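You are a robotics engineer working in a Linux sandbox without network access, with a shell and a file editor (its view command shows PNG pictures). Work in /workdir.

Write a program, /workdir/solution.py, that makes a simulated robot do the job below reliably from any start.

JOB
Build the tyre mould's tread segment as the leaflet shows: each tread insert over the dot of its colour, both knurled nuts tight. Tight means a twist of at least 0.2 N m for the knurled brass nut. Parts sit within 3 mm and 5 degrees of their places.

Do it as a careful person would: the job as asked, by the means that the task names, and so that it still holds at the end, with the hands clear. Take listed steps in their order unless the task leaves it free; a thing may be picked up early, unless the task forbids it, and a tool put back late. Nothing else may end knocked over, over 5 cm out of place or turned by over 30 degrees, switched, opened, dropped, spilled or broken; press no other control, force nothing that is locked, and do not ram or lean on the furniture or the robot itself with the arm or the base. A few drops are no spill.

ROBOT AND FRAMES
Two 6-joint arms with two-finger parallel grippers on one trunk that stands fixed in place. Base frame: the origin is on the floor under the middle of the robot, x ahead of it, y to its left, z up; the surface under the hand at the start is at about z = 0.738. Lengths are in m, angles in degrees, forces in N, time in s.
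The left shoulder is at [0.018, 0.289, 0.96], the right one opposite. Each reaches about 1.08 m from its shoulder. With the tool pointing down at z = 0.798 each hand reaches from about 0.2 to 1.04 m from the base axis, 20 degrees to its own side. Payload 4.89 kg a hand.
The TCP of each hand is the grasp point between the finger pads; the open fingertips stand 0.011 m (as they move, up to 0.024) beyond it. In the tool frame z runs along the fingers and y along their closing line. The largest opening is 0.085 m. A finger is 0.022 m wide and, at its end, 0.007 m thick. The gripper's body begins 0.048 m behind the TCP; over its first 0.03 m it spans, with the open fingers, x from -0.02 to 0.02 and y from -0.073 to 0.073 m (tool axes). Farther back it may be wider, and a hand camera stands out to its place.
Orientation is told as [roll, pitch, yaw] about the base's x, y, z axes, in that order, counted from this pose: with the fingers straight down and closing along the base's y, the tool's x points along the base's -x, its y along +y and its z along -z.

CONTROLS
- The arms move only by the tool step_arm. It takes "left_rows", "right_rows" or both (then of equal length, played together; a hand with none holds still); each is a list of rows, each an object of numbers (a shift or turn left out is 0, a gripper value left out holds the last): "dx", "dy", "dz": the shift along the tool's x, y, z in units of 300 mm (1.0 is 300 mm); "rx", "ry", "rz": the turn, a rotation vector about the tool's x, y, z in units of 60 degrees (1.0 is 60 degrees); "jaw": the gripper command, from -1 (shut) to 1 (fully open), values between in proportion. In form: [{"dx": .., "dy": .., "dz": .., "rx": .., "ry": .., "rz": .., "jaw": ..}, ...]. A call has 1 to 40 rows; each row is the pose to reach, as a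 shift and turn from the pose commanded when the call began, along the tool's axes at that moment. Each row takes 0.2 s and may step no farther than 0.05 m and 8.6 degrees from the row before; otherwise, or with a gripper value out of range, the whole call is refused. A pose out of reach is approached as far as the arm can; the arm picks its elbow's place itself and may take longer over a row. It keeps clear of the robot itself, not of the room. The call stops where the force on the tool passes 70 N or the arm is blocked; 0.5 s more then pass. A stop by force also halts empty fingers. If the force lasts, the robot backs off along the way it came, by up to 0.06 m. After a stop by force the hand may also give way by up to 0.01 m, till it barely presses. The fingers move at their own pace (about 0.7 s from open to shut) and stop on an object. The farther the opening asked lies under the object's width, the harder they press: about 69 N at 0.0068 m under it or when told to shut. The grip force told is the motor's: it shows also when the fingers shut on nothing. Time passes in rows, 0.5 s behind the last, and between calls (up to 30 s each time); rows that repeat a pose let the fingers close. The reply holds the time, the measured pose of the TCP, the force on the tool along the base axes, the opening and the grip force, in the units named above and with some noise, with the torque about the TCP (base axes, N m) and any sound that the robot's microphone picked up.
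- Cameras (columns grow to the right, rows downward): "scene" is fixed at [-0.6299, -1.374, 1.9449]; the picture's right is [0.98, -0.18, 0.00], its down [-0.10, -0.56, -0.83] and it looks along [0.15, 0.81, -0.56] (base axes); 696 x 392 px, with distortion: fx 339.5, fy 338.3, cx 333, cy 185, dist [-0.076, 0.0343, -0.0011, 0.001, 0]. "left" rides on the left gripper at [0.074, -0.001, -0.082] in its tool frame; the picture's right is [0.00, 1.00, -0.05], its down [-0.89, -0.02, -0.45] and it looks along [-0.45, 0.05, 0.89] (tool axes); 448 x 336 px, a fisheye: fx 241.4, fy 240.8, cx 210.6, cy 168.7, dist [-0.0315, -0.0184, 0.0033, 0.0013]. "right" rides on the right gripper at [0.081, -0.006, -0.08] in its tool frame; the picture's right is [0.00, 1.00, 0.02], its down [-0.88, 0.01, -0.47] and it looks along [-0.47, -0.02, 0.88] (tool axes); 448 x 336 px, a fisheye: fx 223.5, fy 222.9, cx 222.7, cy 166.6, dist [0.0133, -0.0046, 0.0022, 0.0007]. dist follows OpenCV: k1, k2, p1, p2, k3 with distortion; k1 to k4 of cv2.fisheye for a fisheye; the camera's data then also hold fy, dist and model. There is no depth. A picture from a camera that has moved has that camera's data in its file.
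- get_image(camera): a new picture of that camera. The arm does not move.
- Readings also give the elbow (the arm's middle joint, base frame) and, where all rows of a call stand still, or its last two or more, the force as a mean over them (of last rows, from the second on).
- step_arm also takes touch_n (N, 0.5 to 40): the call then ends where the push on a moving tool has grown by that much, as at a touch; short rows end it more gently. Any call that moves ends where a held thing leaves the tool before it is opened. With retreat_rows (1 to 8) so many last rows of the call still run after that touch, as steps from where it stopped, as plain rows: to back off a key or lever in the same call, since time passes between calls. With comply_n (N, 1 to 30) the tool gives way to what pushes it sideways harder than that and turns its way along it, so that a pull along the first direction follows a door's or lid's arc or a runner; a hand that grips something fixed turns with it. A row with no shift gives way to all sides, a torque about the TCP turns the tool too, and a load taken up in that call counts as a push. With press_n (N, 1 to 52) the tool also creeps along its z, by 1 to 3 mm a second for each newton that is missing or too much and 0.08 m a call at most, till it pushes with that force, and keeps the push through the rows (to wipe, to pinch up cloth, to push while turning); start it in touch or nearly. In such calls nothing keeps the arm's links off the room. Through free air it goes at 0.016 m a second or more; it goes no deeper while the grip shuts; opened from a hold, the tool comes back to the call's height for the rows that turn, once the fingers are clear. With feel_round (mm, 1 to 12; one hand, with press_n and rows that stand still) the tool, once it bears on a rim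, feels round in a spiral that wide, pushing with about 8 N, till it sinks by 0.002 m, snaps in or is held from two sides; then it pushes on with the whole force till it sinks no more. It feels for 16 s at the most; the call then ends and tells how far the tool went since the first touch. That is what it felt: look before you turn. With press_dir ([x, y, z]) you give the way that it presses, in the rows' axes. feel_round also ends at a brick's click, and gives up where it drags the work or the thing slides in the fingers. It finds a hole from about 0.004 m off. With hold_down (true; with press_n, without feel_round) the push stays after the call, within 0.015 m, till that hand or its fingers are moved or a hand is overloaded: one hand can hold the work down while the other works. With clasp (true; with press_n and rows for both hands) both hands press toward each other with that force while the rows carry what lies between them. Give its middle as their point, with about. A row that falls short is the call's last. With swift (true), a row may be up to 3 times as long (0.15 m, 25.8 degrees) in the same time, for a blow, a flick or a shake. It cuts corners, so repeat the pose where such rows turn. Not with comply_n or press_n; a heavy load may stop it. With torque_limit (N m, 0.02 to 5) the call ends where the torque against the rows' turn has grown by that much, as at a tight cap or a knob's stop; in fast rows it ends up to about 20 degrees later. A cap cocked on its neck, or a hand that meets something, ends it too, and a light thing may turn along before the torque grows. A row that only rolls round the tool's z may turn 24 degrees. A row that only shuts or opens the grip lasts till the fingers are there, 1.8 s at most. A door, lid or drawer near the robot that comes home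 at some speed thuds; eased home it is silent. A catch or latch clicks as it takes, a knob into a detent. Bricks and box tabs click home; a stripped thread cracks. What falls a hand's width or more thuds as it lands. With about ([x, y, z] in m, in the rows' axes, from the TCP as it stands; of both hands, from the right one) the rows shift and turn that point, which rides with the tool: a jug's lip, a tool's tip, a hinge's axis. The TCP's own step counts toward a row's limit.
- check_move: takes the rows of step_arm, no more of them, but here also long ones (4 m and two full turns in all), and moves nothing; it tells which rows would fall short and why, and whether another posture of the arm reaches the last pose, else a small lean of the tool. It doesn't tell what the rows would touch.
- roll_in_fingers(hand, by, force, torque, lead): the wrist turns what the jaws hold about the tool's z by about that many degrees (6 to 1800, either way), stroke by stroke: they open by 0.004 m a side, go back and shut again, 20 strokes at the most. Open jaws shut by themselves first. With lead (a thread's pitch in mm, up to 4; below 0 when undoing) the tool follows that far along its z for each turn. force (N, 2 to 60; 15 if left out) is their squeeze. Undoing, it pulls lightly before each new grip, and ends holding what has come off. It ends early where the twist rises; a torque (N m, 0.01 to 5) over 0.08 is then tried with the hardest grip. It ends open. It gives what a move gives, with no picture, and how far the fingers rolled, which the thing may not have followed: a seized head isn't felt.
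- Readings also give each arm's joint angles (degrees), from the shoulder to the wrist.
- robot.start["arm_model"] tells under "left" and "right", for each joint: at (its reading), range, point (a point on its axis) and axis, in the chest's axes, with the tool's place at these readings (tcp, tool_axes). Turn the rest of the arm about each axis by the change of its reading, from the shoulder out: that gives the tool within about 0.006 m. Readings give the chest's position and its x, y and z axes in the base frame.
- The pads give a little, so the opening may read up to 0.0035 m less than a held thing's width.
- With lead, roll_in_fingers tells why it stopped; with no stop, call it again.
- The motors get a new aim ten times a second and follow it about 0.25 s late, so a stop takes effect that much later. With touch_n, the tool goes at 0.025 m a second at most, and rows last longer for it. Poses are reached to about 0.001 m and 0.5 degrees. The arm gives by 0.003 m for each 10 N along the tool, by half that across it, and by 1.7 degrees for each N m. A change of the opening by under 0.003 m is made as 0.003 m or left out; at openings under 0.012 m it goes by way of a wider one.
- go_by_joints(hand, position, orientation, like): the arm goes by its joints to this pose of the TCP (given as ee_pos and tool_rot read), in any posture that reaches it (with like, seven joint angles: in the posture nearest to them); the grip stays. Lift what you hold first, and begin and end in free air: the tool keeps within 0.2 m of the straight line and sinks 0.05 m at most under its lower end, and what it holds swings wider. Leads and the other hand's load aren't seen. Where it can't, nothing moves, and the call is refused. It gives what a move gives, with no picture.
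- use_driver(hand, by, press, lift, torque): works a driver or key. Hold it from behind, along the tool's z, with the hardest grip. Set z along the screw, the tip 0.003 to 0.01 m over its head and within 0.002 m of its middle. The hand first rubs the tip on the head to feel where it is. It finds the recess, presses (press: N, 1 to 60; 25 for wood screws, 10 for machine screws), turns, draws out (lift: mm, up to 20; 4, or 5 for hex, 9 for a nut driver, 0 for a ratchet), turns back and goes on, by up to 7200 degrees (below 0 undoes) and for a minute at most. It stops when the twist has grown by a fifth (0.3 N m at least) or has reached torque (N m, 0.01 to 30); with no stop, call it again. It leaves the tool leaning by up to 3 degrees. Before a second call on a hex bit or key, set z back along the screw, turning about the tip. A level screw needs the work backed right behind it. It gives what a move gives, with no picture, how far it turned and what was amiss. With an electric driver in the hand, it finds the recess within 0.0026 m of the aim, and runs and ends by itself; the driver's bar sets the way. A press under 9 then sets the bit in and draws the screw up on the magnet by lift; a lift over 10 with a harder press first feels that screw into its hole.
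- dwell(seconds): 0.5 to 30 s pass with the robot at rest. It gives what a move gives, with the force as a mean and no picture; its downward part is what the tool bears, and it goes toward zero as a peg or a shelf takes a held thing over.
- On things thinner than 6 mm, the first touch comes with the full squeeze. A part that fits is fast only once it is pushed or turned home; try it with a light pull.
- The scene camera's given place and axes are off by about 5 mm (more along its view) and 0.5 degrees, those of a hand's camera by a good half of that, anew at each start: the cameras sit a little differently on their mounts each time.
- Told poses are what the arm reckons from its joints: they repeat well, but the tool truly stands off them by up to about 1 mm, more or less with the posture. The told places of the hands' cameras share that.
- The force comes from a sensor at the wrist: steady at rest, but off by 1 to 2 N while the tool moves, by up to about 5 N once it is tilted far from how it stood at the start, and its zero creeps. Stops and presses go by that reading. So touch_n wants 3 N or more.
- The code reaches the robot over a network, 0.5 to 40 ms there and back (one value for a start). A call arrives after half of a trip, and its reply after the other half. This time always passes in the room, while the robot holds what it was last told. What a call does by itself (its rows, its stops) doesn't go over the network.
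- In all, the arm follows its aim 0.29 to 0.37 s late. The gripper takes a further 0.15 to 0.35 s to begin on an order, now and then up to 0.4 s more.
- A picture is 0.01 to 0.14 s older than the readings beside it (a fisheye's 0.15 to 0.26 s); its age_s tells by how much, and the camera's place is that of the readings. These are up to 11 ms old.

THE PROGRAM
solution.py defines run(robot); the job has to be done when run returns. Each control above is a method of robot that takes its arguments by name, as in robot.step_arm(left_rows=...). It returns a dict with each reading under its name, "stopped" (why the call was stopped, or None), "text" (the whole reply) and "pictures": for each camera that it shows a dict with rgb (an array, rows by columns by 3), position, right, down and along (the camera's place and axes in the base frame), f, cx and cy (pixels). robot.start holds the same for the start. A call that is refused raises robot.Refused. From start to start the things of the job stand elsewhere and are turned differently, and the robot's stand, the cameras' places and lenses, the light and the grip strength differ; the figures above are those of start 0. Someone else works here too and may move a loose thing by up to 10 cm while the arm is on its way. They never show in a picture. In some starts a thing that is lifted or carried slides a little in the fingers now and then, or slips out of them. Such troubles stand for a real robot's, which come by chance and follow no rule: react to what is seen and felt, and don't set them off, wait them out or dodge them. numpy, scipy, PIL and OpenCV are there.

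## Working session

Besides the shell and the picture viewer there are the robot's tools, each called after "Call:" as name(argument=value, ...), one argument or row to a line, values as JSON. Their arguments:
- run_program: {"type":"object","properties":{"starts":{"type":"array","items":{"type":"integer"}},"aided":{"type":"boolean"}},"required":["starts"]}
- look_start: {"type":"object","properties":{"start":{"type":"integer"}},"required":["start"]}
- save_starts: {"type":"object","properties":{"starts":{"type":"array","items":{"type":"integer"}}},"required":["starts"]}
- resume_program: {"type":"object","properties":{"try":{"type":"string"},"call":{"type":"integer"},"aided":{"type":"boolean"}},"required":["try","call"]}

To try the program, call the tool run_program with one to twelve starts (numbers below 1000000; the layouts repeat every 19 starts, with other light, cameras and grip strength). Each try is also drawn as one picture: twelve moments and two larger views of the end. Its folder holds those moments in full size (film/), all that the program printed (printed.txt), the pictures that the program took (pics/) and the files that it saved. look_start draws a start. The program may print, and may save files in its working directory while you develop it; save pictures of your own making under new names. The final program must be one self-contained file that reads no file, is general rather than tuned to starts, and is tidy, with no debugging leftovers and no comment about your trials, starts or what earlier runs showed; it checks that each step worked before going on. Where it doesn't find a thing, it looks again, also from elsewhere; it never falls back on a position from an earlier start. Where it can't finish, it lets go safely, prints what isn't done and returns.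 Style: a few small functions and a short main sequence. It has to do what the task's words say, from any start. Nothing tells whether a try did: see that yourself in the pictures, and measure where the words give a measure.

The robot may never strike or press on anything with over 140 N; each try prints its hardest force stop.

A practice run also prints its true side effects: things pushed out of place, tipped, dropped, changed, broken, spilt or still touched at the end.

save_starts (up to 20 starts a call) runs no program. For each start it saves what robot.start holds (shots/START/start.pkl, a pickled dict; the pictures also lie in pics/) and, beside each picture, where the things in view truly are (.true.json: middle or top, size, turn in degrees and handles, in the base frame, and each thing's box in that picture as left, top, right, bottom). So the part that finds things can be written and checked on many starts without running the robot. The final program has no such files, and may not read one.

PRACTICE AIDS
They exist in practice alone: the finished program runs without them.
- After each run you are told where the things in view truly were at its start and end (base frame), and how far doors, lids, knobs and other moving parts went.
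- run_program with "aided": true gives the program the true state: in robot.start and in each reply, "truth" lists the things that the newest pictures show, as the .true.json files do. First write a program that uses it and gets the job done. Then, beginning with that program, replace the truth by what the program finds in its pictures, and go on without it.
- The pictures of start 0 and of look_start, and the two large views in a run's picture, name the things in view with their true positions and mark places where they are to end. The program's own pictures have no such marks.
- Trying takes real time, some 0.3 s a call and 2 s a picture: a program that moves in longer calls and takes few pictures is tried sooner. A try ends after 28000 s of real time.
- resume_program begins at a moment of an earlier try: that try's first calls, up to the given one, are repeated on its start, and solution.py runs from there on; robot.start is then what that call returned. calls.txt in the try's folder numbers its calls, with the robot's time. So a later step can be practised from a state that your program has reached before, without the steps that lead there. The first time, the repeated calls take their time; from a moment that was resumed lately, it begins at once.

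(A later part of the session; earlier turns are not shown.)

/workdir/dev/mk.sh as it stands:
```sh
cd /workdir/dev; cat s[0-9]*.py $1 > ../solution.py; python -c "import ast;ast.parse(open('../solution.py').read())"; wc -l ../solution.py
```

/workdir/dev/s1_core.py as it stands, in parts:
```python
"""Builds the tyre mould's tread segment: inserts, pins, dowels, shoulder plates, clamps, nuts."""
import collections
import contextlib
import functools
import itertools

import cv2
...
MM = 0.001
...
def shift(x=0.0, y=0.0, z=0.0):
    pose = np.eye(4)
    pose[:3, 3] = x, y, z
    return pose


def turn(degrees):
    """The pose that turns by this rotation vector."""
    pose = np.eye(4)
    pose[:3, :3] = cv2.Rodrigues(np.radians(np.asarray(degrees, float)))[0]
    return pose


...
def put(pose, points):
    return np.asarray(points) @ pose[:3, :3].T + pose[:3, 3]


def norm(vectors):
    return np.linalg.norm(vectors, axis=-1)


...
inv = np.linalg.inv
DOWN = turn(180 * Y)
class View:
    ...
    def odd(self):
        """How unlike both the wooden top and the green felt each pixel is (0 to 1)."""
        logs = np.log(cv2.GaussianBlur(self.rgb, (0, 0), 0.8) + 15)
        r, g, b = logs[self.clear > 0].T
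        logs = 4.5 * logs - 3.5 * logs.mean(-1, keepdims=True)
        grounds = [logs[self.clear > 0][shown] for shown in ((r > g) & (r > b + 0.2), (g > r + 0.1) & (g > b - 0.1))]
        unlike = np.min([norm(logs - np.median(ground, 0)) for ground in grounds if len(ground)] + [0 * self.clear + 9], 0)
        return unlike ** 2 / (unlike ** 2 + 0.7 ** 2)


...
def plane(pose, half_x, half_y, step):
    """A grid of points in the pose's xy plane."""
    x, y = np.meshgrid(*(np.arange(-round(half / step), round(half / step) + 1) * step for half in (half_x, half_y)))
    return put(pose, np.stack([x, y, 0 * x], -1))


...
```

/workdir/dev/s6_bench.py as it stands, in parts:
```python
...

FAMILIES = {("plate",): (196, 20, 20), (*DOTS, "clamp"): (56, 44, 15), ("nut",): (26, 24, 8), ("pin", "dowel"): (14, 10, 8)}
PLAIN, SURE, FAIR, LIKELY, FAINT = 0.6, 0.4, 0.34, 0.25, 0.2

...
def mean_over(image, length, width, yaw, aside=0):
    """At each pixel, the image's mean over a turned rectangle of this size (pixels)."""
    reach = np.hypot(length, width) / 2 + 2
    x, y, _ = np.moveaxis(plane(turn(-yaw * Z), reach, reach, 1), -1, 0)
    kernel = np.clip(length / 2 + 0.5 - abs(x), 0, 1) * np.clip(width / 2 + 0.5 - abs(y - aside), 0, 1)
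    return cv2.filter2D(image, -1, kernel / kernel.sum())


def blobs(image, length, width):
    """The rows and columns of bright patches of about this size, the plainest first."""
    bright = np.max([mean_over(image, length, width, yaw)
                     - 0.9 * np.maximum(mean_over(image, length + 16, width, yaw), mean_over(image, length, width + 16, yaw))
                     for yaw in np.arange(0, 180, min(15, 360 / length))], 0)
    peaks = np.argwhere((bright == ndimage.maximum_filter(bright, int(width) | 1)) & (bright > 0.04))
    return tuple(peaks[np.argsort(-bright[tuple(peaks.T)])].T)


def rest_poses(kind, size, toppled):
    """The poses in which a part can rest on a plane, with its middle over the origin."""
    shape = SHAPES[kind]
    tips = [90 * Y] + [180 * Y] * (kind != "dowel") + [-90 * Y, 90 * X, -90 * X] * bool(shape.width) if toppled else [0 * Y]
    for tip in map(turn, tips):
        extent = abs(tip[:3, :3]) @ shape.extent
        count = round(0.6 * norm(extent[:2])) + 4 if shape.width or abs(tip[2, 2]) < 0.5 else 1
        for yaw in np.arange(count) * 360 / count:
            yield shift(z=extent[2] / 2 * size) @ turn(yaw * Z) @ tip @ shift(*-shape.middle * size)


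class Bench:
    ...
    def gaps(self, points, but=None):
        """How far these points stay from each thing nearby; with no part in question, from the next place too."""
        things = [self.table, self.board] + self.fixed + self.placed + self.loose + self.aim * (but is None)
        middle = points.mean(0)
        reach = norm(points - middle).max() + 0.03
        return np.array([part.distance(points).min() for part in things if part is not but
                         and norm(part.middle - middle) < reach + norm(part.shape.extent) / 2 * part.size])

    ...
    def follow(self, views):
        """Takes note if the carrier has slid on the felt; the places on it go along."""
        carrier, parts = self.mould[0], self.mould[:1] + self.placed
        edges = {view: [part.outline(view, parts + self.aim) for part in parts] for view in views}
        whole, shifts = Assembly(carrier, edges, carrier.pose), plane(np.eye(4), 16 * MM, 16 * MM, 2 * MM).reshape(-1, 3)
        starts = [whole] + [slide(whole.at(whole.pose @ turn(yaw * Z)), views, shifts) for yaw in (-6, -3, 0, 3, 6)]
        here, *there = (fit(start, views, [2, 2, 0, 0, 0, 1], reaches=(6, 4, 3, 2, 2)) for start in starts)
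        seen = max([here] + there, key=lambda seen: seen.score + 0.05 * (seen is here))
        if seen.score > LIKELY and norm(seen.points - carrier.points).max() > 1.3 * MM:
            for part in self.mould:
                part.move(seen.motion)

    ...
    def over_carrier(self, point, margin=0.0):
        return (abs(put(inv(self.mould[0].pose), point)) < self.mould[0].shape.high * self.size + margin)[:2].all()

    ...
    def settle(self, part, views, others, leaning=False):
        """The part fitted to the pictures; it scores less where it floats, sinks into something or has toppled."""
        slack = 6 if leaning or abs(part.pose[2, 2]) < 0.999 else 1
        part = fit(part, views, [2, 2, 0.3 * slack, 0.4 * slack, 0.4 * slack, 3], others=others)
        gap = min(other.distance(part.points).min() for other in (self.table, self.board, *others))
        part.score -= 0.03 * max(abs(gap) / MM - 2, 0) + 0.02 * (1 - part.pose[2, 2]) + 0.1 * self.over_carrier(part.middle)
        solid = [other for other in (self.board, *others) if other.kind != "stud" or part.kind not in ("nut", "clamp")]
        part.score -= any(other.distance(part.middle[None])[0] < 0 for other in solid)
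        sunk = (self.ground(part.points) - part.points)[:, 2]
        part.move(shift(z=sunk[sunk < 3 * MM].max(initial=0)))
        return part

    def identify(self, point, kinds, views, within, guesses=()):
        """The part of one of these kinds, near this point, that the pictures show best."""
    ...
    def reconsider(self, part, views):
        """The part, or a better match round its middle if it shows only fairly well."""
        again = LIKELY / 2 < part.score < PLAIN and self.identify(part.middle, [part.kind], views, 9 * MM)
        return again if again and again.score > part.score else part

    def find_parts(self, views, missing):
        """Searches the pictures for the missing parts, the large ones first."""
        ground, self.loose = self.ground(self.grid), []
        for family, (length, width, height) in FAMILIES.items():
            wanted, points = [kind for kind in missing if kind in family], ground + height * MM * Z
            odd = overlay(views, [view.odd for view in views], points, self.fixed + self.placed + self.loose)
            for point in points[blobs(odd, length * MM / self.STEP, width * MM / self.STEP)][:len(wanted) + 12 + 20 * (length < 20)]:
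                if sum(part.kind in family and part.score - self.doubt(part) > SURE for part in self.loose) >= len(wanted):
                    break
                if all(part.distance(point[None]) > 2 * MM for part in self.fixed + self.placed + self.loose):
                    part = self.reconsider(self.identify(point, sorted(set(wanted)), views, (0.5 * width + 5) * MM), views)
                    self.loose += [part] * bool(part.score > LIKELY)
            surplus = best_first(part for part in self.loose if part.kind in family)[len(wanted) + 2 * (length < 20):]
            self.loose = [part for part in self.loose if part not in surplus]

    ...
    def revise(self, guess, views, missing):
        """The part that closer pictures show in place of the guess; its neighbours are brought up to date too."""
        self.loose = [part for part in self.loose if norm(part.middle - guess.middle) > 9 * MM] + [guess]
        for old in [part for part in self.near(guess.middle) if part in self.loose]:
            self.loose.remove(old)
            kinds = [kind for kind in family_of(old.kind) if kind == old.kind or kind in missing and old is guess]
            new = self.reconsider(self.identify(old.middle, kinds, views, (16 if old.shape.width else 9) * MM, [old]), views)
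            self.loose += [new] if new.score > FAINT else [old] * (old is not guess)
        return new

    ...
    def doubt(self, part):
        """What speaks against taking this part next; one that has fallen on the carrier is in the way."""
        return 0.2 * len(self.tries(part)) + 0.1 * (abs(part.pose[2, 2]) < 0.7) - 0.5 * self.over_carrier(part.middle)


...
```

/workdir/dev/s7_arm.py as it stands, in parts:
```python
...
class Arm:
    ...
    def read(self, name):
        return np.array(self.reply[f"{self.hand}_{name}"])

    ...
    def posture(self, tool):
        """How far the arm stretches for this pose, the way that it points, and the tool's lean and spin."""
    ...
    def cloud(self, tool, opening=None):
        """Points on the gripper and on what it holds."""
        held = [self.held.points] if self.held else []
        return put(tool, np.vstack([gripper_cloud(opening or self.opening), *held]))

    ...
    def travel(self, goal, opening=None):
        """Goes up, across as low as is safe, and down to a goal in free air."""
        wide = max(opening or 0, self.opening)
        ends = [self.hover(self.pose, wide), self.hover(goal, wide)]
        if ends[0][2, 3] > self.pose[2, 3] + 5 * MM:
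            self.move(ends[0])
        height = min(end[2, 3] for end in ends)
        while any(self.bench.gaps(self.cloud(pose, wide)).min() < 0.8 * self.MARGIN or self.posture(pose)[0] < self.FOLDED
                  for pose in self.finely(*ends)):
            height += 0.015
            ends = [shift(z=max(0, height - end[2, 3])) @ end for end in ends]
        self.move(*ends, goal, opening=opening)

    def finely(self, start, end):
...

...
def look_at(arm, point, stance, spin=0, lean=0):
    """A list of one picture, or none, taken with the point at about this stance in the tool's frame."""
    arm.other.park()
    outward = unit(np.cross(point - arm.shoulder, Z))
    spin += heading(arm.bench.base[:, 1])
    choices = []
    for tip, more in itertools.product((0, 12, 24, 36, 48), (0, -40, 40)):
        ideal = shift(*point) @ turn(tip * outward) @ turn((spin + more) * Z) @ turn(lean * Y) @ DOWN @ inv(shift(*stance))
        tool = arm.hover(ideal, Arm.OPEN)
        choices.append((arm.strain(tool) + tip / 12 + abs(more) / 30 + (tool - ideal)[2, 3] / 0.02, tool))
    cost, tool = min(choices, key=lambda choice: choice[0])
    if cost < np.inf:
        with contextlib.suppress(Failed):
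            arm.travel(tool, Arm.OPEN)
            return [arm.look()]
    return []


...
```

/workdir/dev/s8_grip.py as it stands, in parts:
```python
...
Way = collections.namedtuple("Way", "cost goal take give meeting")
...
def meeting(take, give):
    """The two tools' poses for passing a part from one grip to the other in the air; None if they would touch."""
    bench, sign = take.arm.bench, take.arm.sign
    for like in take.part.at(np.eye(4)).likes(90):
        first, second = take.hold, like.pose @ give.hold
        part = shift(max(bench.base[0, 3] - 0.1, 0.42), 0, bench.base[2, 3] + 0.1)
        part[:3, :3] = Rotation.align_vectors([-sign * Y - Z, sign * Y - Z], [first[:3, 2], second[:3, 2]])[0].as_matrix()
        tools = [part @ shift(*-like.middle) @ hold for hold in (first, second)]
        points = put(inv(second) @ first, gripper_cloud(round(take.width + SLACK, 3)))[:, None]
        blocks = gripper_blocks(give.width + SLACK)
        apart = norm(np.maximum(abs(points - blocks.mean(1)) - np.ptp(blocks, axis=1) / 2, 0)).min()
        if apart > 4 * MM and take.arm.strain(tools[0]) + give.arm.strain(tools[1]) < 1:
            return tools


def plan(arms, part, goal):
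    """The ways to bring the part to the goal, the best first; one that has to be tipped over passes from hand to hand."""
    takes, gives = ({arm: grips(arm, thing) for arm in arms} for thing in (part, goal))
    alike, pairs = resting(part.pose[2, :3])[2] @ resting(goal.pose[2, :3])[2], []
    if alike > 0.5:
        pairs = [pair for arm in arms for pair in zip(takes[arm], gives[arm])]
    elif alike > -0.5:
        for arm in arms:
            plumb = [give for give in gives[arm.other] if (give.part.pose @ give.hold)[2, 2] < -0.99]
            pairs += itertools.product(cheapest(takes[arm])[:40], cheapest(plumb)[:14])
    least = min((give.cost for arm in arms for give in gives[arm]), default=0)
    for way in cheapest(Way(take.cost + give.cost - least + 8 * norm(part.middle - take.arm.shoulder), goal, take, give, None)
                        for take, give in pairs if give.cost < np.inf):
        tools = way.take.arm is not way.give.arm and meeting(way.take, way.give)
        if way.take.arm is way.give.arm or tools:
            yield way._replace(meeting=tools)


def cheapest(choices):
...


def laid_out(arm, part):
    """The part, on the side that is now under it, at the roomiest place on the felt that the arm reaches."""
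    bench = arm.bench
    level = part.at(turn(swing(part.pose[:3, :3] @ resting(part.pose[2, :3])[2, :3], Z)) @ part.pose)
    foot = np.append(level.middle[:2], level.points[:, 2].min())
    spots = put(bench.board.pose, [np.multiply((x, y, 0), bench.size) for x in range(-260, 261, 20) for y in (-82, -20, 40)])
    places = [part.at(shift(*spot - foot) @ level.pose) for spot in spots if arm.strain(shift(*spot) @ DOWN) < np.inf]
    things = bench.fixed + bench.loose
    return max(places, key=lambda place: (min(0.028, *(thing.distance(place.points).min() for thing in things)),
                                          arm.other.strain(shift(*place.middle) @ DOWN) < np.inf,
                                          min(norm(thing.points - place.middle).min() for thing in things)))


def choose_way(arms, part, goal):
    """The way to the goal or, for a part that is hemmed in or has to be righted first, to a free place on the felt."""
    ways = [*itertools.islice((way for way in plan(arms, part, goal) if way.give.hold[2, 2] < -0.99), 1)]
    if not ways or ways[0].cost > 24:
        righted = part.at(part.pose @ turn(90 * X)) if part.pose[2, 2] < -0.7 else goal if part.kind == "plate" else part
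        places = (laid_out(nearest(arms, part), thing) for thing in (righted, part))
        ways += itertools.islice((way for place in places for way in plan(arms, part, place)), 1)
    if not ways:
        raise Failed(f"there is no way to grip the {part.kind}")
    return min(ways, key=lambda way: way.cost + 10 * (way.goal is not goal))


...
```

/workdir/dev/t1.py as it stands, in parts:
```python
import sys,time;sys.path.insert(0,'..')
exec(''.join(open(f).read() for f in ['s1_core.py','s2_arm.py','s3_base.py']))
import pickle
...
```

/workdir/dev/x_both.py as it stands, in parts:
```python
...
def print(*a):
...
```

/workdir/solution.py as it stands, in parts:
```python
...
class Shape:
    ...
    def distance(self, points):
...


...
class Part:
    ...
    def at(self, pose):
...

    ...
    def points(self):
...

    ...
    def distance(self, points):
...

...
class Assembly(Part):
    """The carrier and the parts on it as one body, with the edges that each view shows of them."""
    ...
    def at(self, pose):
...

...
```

```bash
cd /workdir/dev && mkdir -p bak5 && cp s[0-9]_*.py bak5/ && cp ../solution.py bak5/solution_before.py && cat ed.py && cat > /tmp/wrap.py <<'EOF'
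import re
def sub(f, a, b):
    s = open(f).read()
    assert s.count(a) == 1, (f, a, s.count(a))
    open(f, "w").write(s.replace(a, b))

sub("s1_core.py", '''"""Builds the tyre mould's tread segment: inserts, pins, dowels, shoulder plates, clamps, nuts."""''',
'''"""Builds the tyre mould's tread segment: inserts, pins, dowels, shoulder plates, clamps, nuts.

The carrier's coloured dots give the parts' places, their scale and the hand cameras' seats. Loose parts are found by
matching their edges to the pictures. Each part is looked at from close by, gripped, felt into its place, checked and
pressed home before the next is begun; the nuts are turned until the wrist feels the torque.
"""''')
sub("s1_core.py", '''        unlike = np.min([norm(logs - np.median(ground, 0)) for ground in grounds if len(ground)] + [0 * self.clear + 9], 0)''',
'''        unlike = np.min([norm(logs - np.median(ground, 0)) for ground in grounds if len(ground)]
                        + [0 * self.clear + 9], 0)''')
sub("s6_bench.py", '''(56, 44, 15), ("nut",): (26, 24, 8), ("pin", "dowel"): (14, 10, 8)}''',
'''(56, 44, 15),
            ("nut",): (26, 24, 8), ("pin", "dowel"): (14, 10, 8)}''')
sub("s6_bench.py", '''mean_over(image, length + 16, width, yaw), mean_over(image, length, width + 16, yaw))''',
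'''mean_over(image, length + 16, width, yaw),
                                        mean_over(image, length, width + 16, yaw))''')
sub("s6_bench.py", '''    tips = [90 * Y] + [180 * Y] * (kind != "dowel") + [-90 * Y, 90 * X, -90 * X] * bool(shape.width) if toppled else [0 * Y]''',
'''    tips = ([90 * Y] + [180 * Y] * (kind != "dowel") + [-90 * Y, 90 * X, -90 * X] * bool(shape.width)
            if toppled else [0 * Y])''')
sub("s6_bench.py", '''        whole, shifts = Assembly(carrier, edges, carrier.pose), plane(np.eye(4), 16 * MM, 16 * MM, 2 * MM).reshape(-1, 3)''',
'''        whole = Assembly(carrier, edges, carrier.pose)
        shifts = plane(np.eye(4), 16 * MM, 16 * MM, 2 * MM).reshape(-1, 3)''')
sub("s6_bench.py", '''        part.score -= 0.03 * max(abs(gap) / MM - 2, 0) + 0.02 * (1 - part.pose[2, 2]) + 0.1 * self.over_carrier(part.middle)''',
'''        part.score -= (0.03 * max(abs(gap) / MM - 2, 0) + 0.02 * (1 - part.pose[2, 2])
                       + 0.1 * self.over_carrier(part.middle))''')
sub("s6_bench.py", '''            for point in points[blobs(odd, length * MM / self.STEP, width * MM / self.STEP)][:len(wanted) + 12 + 20 * (length < 20)]:
                if sum(part.kind in family and part.score - self.doubt(part) > SURE for part in self.loose) >= len(wanted):
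                    break
                if all(part.distance(point[None]) > 2 * MM for part in self.fixed + self.placed + self.loose):
                    part = self.reconsider(self.identify(point, sorted(set(wanted)), views, (0.5 * width + 5) * MM), views)
''', '''            patches = points[blobs(odd, length * MM / self.STEP, width * MM / self.STEP)]
            for point in patches[:len(wanted) + 12 + 20 * (length < 20)]:
                found = sum(part.kind in family and part.score - self.doubt(part) > SURE for part in self.loose)
                if found >= len(wanted):
                    break
                if all(part.distance(point[None]) > 2 * MM for part in self.fixed + self.placed + self.loose):
                    part = self.identify(point, sorted(set(wanted)), views, (0.5 * width + 5) * MM)
                    part = self.reconsider(part, views)
''')
sub("s6_bench.py", '''            new = self.reconsider(self.identify(old.middle, kinds, views, (16 if old.shape.width else 9) * MM, [old]), views)
''', '''            new = self.identify(old.middle, kinds, views, (16 if old.shape.width else 9) * MM, [old])
            new = self.reconsider(new, views)
''')
sub("s7_arm.py", '''        while any(self.bench.gaps(self.cloud(pose, wide)).min() < 0.8 * self.MARGIN or self.posture(pose)[0] < self.FOLDED
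                  for pose in self.finely(*ends)):''',
'''        while any(self.bench.gaps(self.cloud(pose, wide)).min() < 0.8 * self.MARGIN
                  or self.posture(pose)[0] < self.FOLDED for pose in self.finely(*ends)):''')
sub("s7_arm.py", '''        ideal = shift(*point) @ turn(tip * outward) @ turn((spin + more) * Z) @ turn(lean * Y) @ DOWN @ inv(shift(*stance))''',
'''        ideal = (shift(*point) @ turn(tip * outward) @ turn((spin + more) * Z) @ turn(lean * Y) @ DOWN
                 @ inv(shift(*stance)))''')
sub("s8_grip.py", '''        part[:3, :3] = Rotation.align_vectors([-sign * Y - Z, sign * Y - Z], [first[:3, 2], second[:3, 2]])[0].as_matrix()''',
'''        part[:3, :3] = Rotation.align_vectors([-sign * Y - Z, sign * Y - Z],
                                              [first[:3, 2], second[:3, 2]])[0].as_matrix()''')
sub("s8_grip.py", '''    """The ways to bring the part to the goal, the best first; one that has to be tipped over passes from hand to hand."""''',
'''    """The ways to bring the part to the goal, the best first; to be tipped over, it passes from hand to hand."""''')
sub("s8_grip.py", '''    for way in cheapest(Way(take.cost + give.cost - least + 8 * norm(part.middle - take.arm.shoulder), goal, take, give, None)
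                        for take, give in pairs if give.cost < np.inf):''',
'''    for way in cheapest(Way(take.cost + give.cost - least + 8 * norm(part.middle - take.arm.shoulder),
                            goal, take, give, None) for take, give in pairs if give.cost < np.inf):''')
sub("s8_grip.py", '''    spots = put(bench.board.pose, [np.multiply((x, y, 0), bench.size) for x in range(-260, 261, 20) for y in (-82, -20, 40)])''',
'''    spots = put(bench.board.pose, [np.multiply((x, y, 0), bench.size)
                                   for x in range(-260, 261, 20) for y in (-82, -20, 40)])''')
sub("s8_grip.py", '''        righted = part.at(part.pose @ turn(90 * X)) if part.pose[2, 2] < -0.7 else goal if part.kind == "plate" else part''',
'''        righted = (part.at(part.pose @ turn(90 * X)) if part.pose[2, 2] < -0.7
                   else goal if part.kind == "plate" else part)''')
EOF
python /tmp/wrap.py && bash mk.sh && awk 'length > 120 {print FILENAME": "FNR": "length}' ../solution.py; python - <<'EOF'
import ast, difflib
a = ast.unparse(ast.parse(open('/workdir/dev/bak5/solution_before.py').read())).splitlines()
b = ast.unparse(ast.parse(open('/workdir/solution.py').read())).splitlines()
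for l in difflib.unified_diff(a, b, lineterm='', n=0): print(l[:220])
EOF
```

```text
def sub(f,*pairs):
    s=open(f).read()
    for a,b in zip(pairs[::2],pairs[1::2]):
        assert s.count(a)==1,(f,s.count(a),a)
        s=s.replace(a,b)
    open(f,'w').write(s)
def cut(f,a,b,new):
    s=open(f).read();i=s.index(a);j=s.index(b,i) if b else len(s)
    open(f,'w').write(s[:i]+new+s[j:])
1321 ../solution.py
--- 
+++ 
@@ -1 +1,6 @@
-"""Builds the tyre mould's tread segment: inserts, pins, dowels, shoulder plates, clamps, nuts."""
+"""Builds the tyre mould's tread segment: inserts, pins, dowels, shoulder plates, clamps, nuts.
+
+The carrier's coloured dots give the parts' places, their scale and the hand cameras' seats. Loose parts are found by
+matching their edges to the pictures. Each part is looked at from close by, gripped, felt into its place, checked and
+pressed home before the next is begun; the nuts are turned until the wrist feels the torque.
+"""
@@ -505 +510,2 @@
-        whole, shifts = (Assembly(carrier, edges, carrier.pose), plane(np.eye(4), 16 * MM, 16 * MM, 2 * MM).reshape(-1, 3))
+        whole = Assembly(carrier, edges, carrier.pose)
+        shifts = plane(np.eye(4), 16 * MM, 16 * MM, 2 * MM).reshape(-1, 3)
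@@ -592,2 +598,4 @@
-            for point in points[blobs(odd, length * MM / self.STEP, width * MM / self.STEP)][:len(wanted) + 12 + 20 * (length < 20)]:
-                if sum((part.kind in family and part.score - self.doubt(part) > SURE for part in self.loose)) >= len(wanted):
+            patches = points[blobs(odd, length * MM / self.STEP, width * MM / self.STEP)]
+            for point in patches[:len(wanted) + 12 + 20 * (length < 20)]:
+                found = sum((part.kind in family and part.score - self.doubt(part) > SURE for part in self.loose))
+                if found >= len(wanted):
@@ -596 +604,2 @@
-                    part = self.reconsider(self.identify(point, sorted(set(wanted)), views, (0.5 * width + 5) * MM), views)
+                    part = self.identify(point, sorted(set(wanted)), views, (0.5 * width + 5) * MM)
+                    part = self.reconsider(part, views)
@@ -614 +623,2 @@
-            new = self.reconsider(self.identify(old.middle, kinds, views, (16 if old.shape.width else 9) * MM, [old]), views)
+            new = self.identify(old.middle, kinds, views, (16 if old.shape.width else 9) * MM, [old])
+            new = self.reconsider(new, views)
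@@ -909 +919 @@
-    """The ways to bring the part to the goal, the best first; one that has to be tipped over passes from hand to hand."""
+    """The ways to bring the part to the goal, the best first; to be tipped over, it passes from hand to hand."""
```

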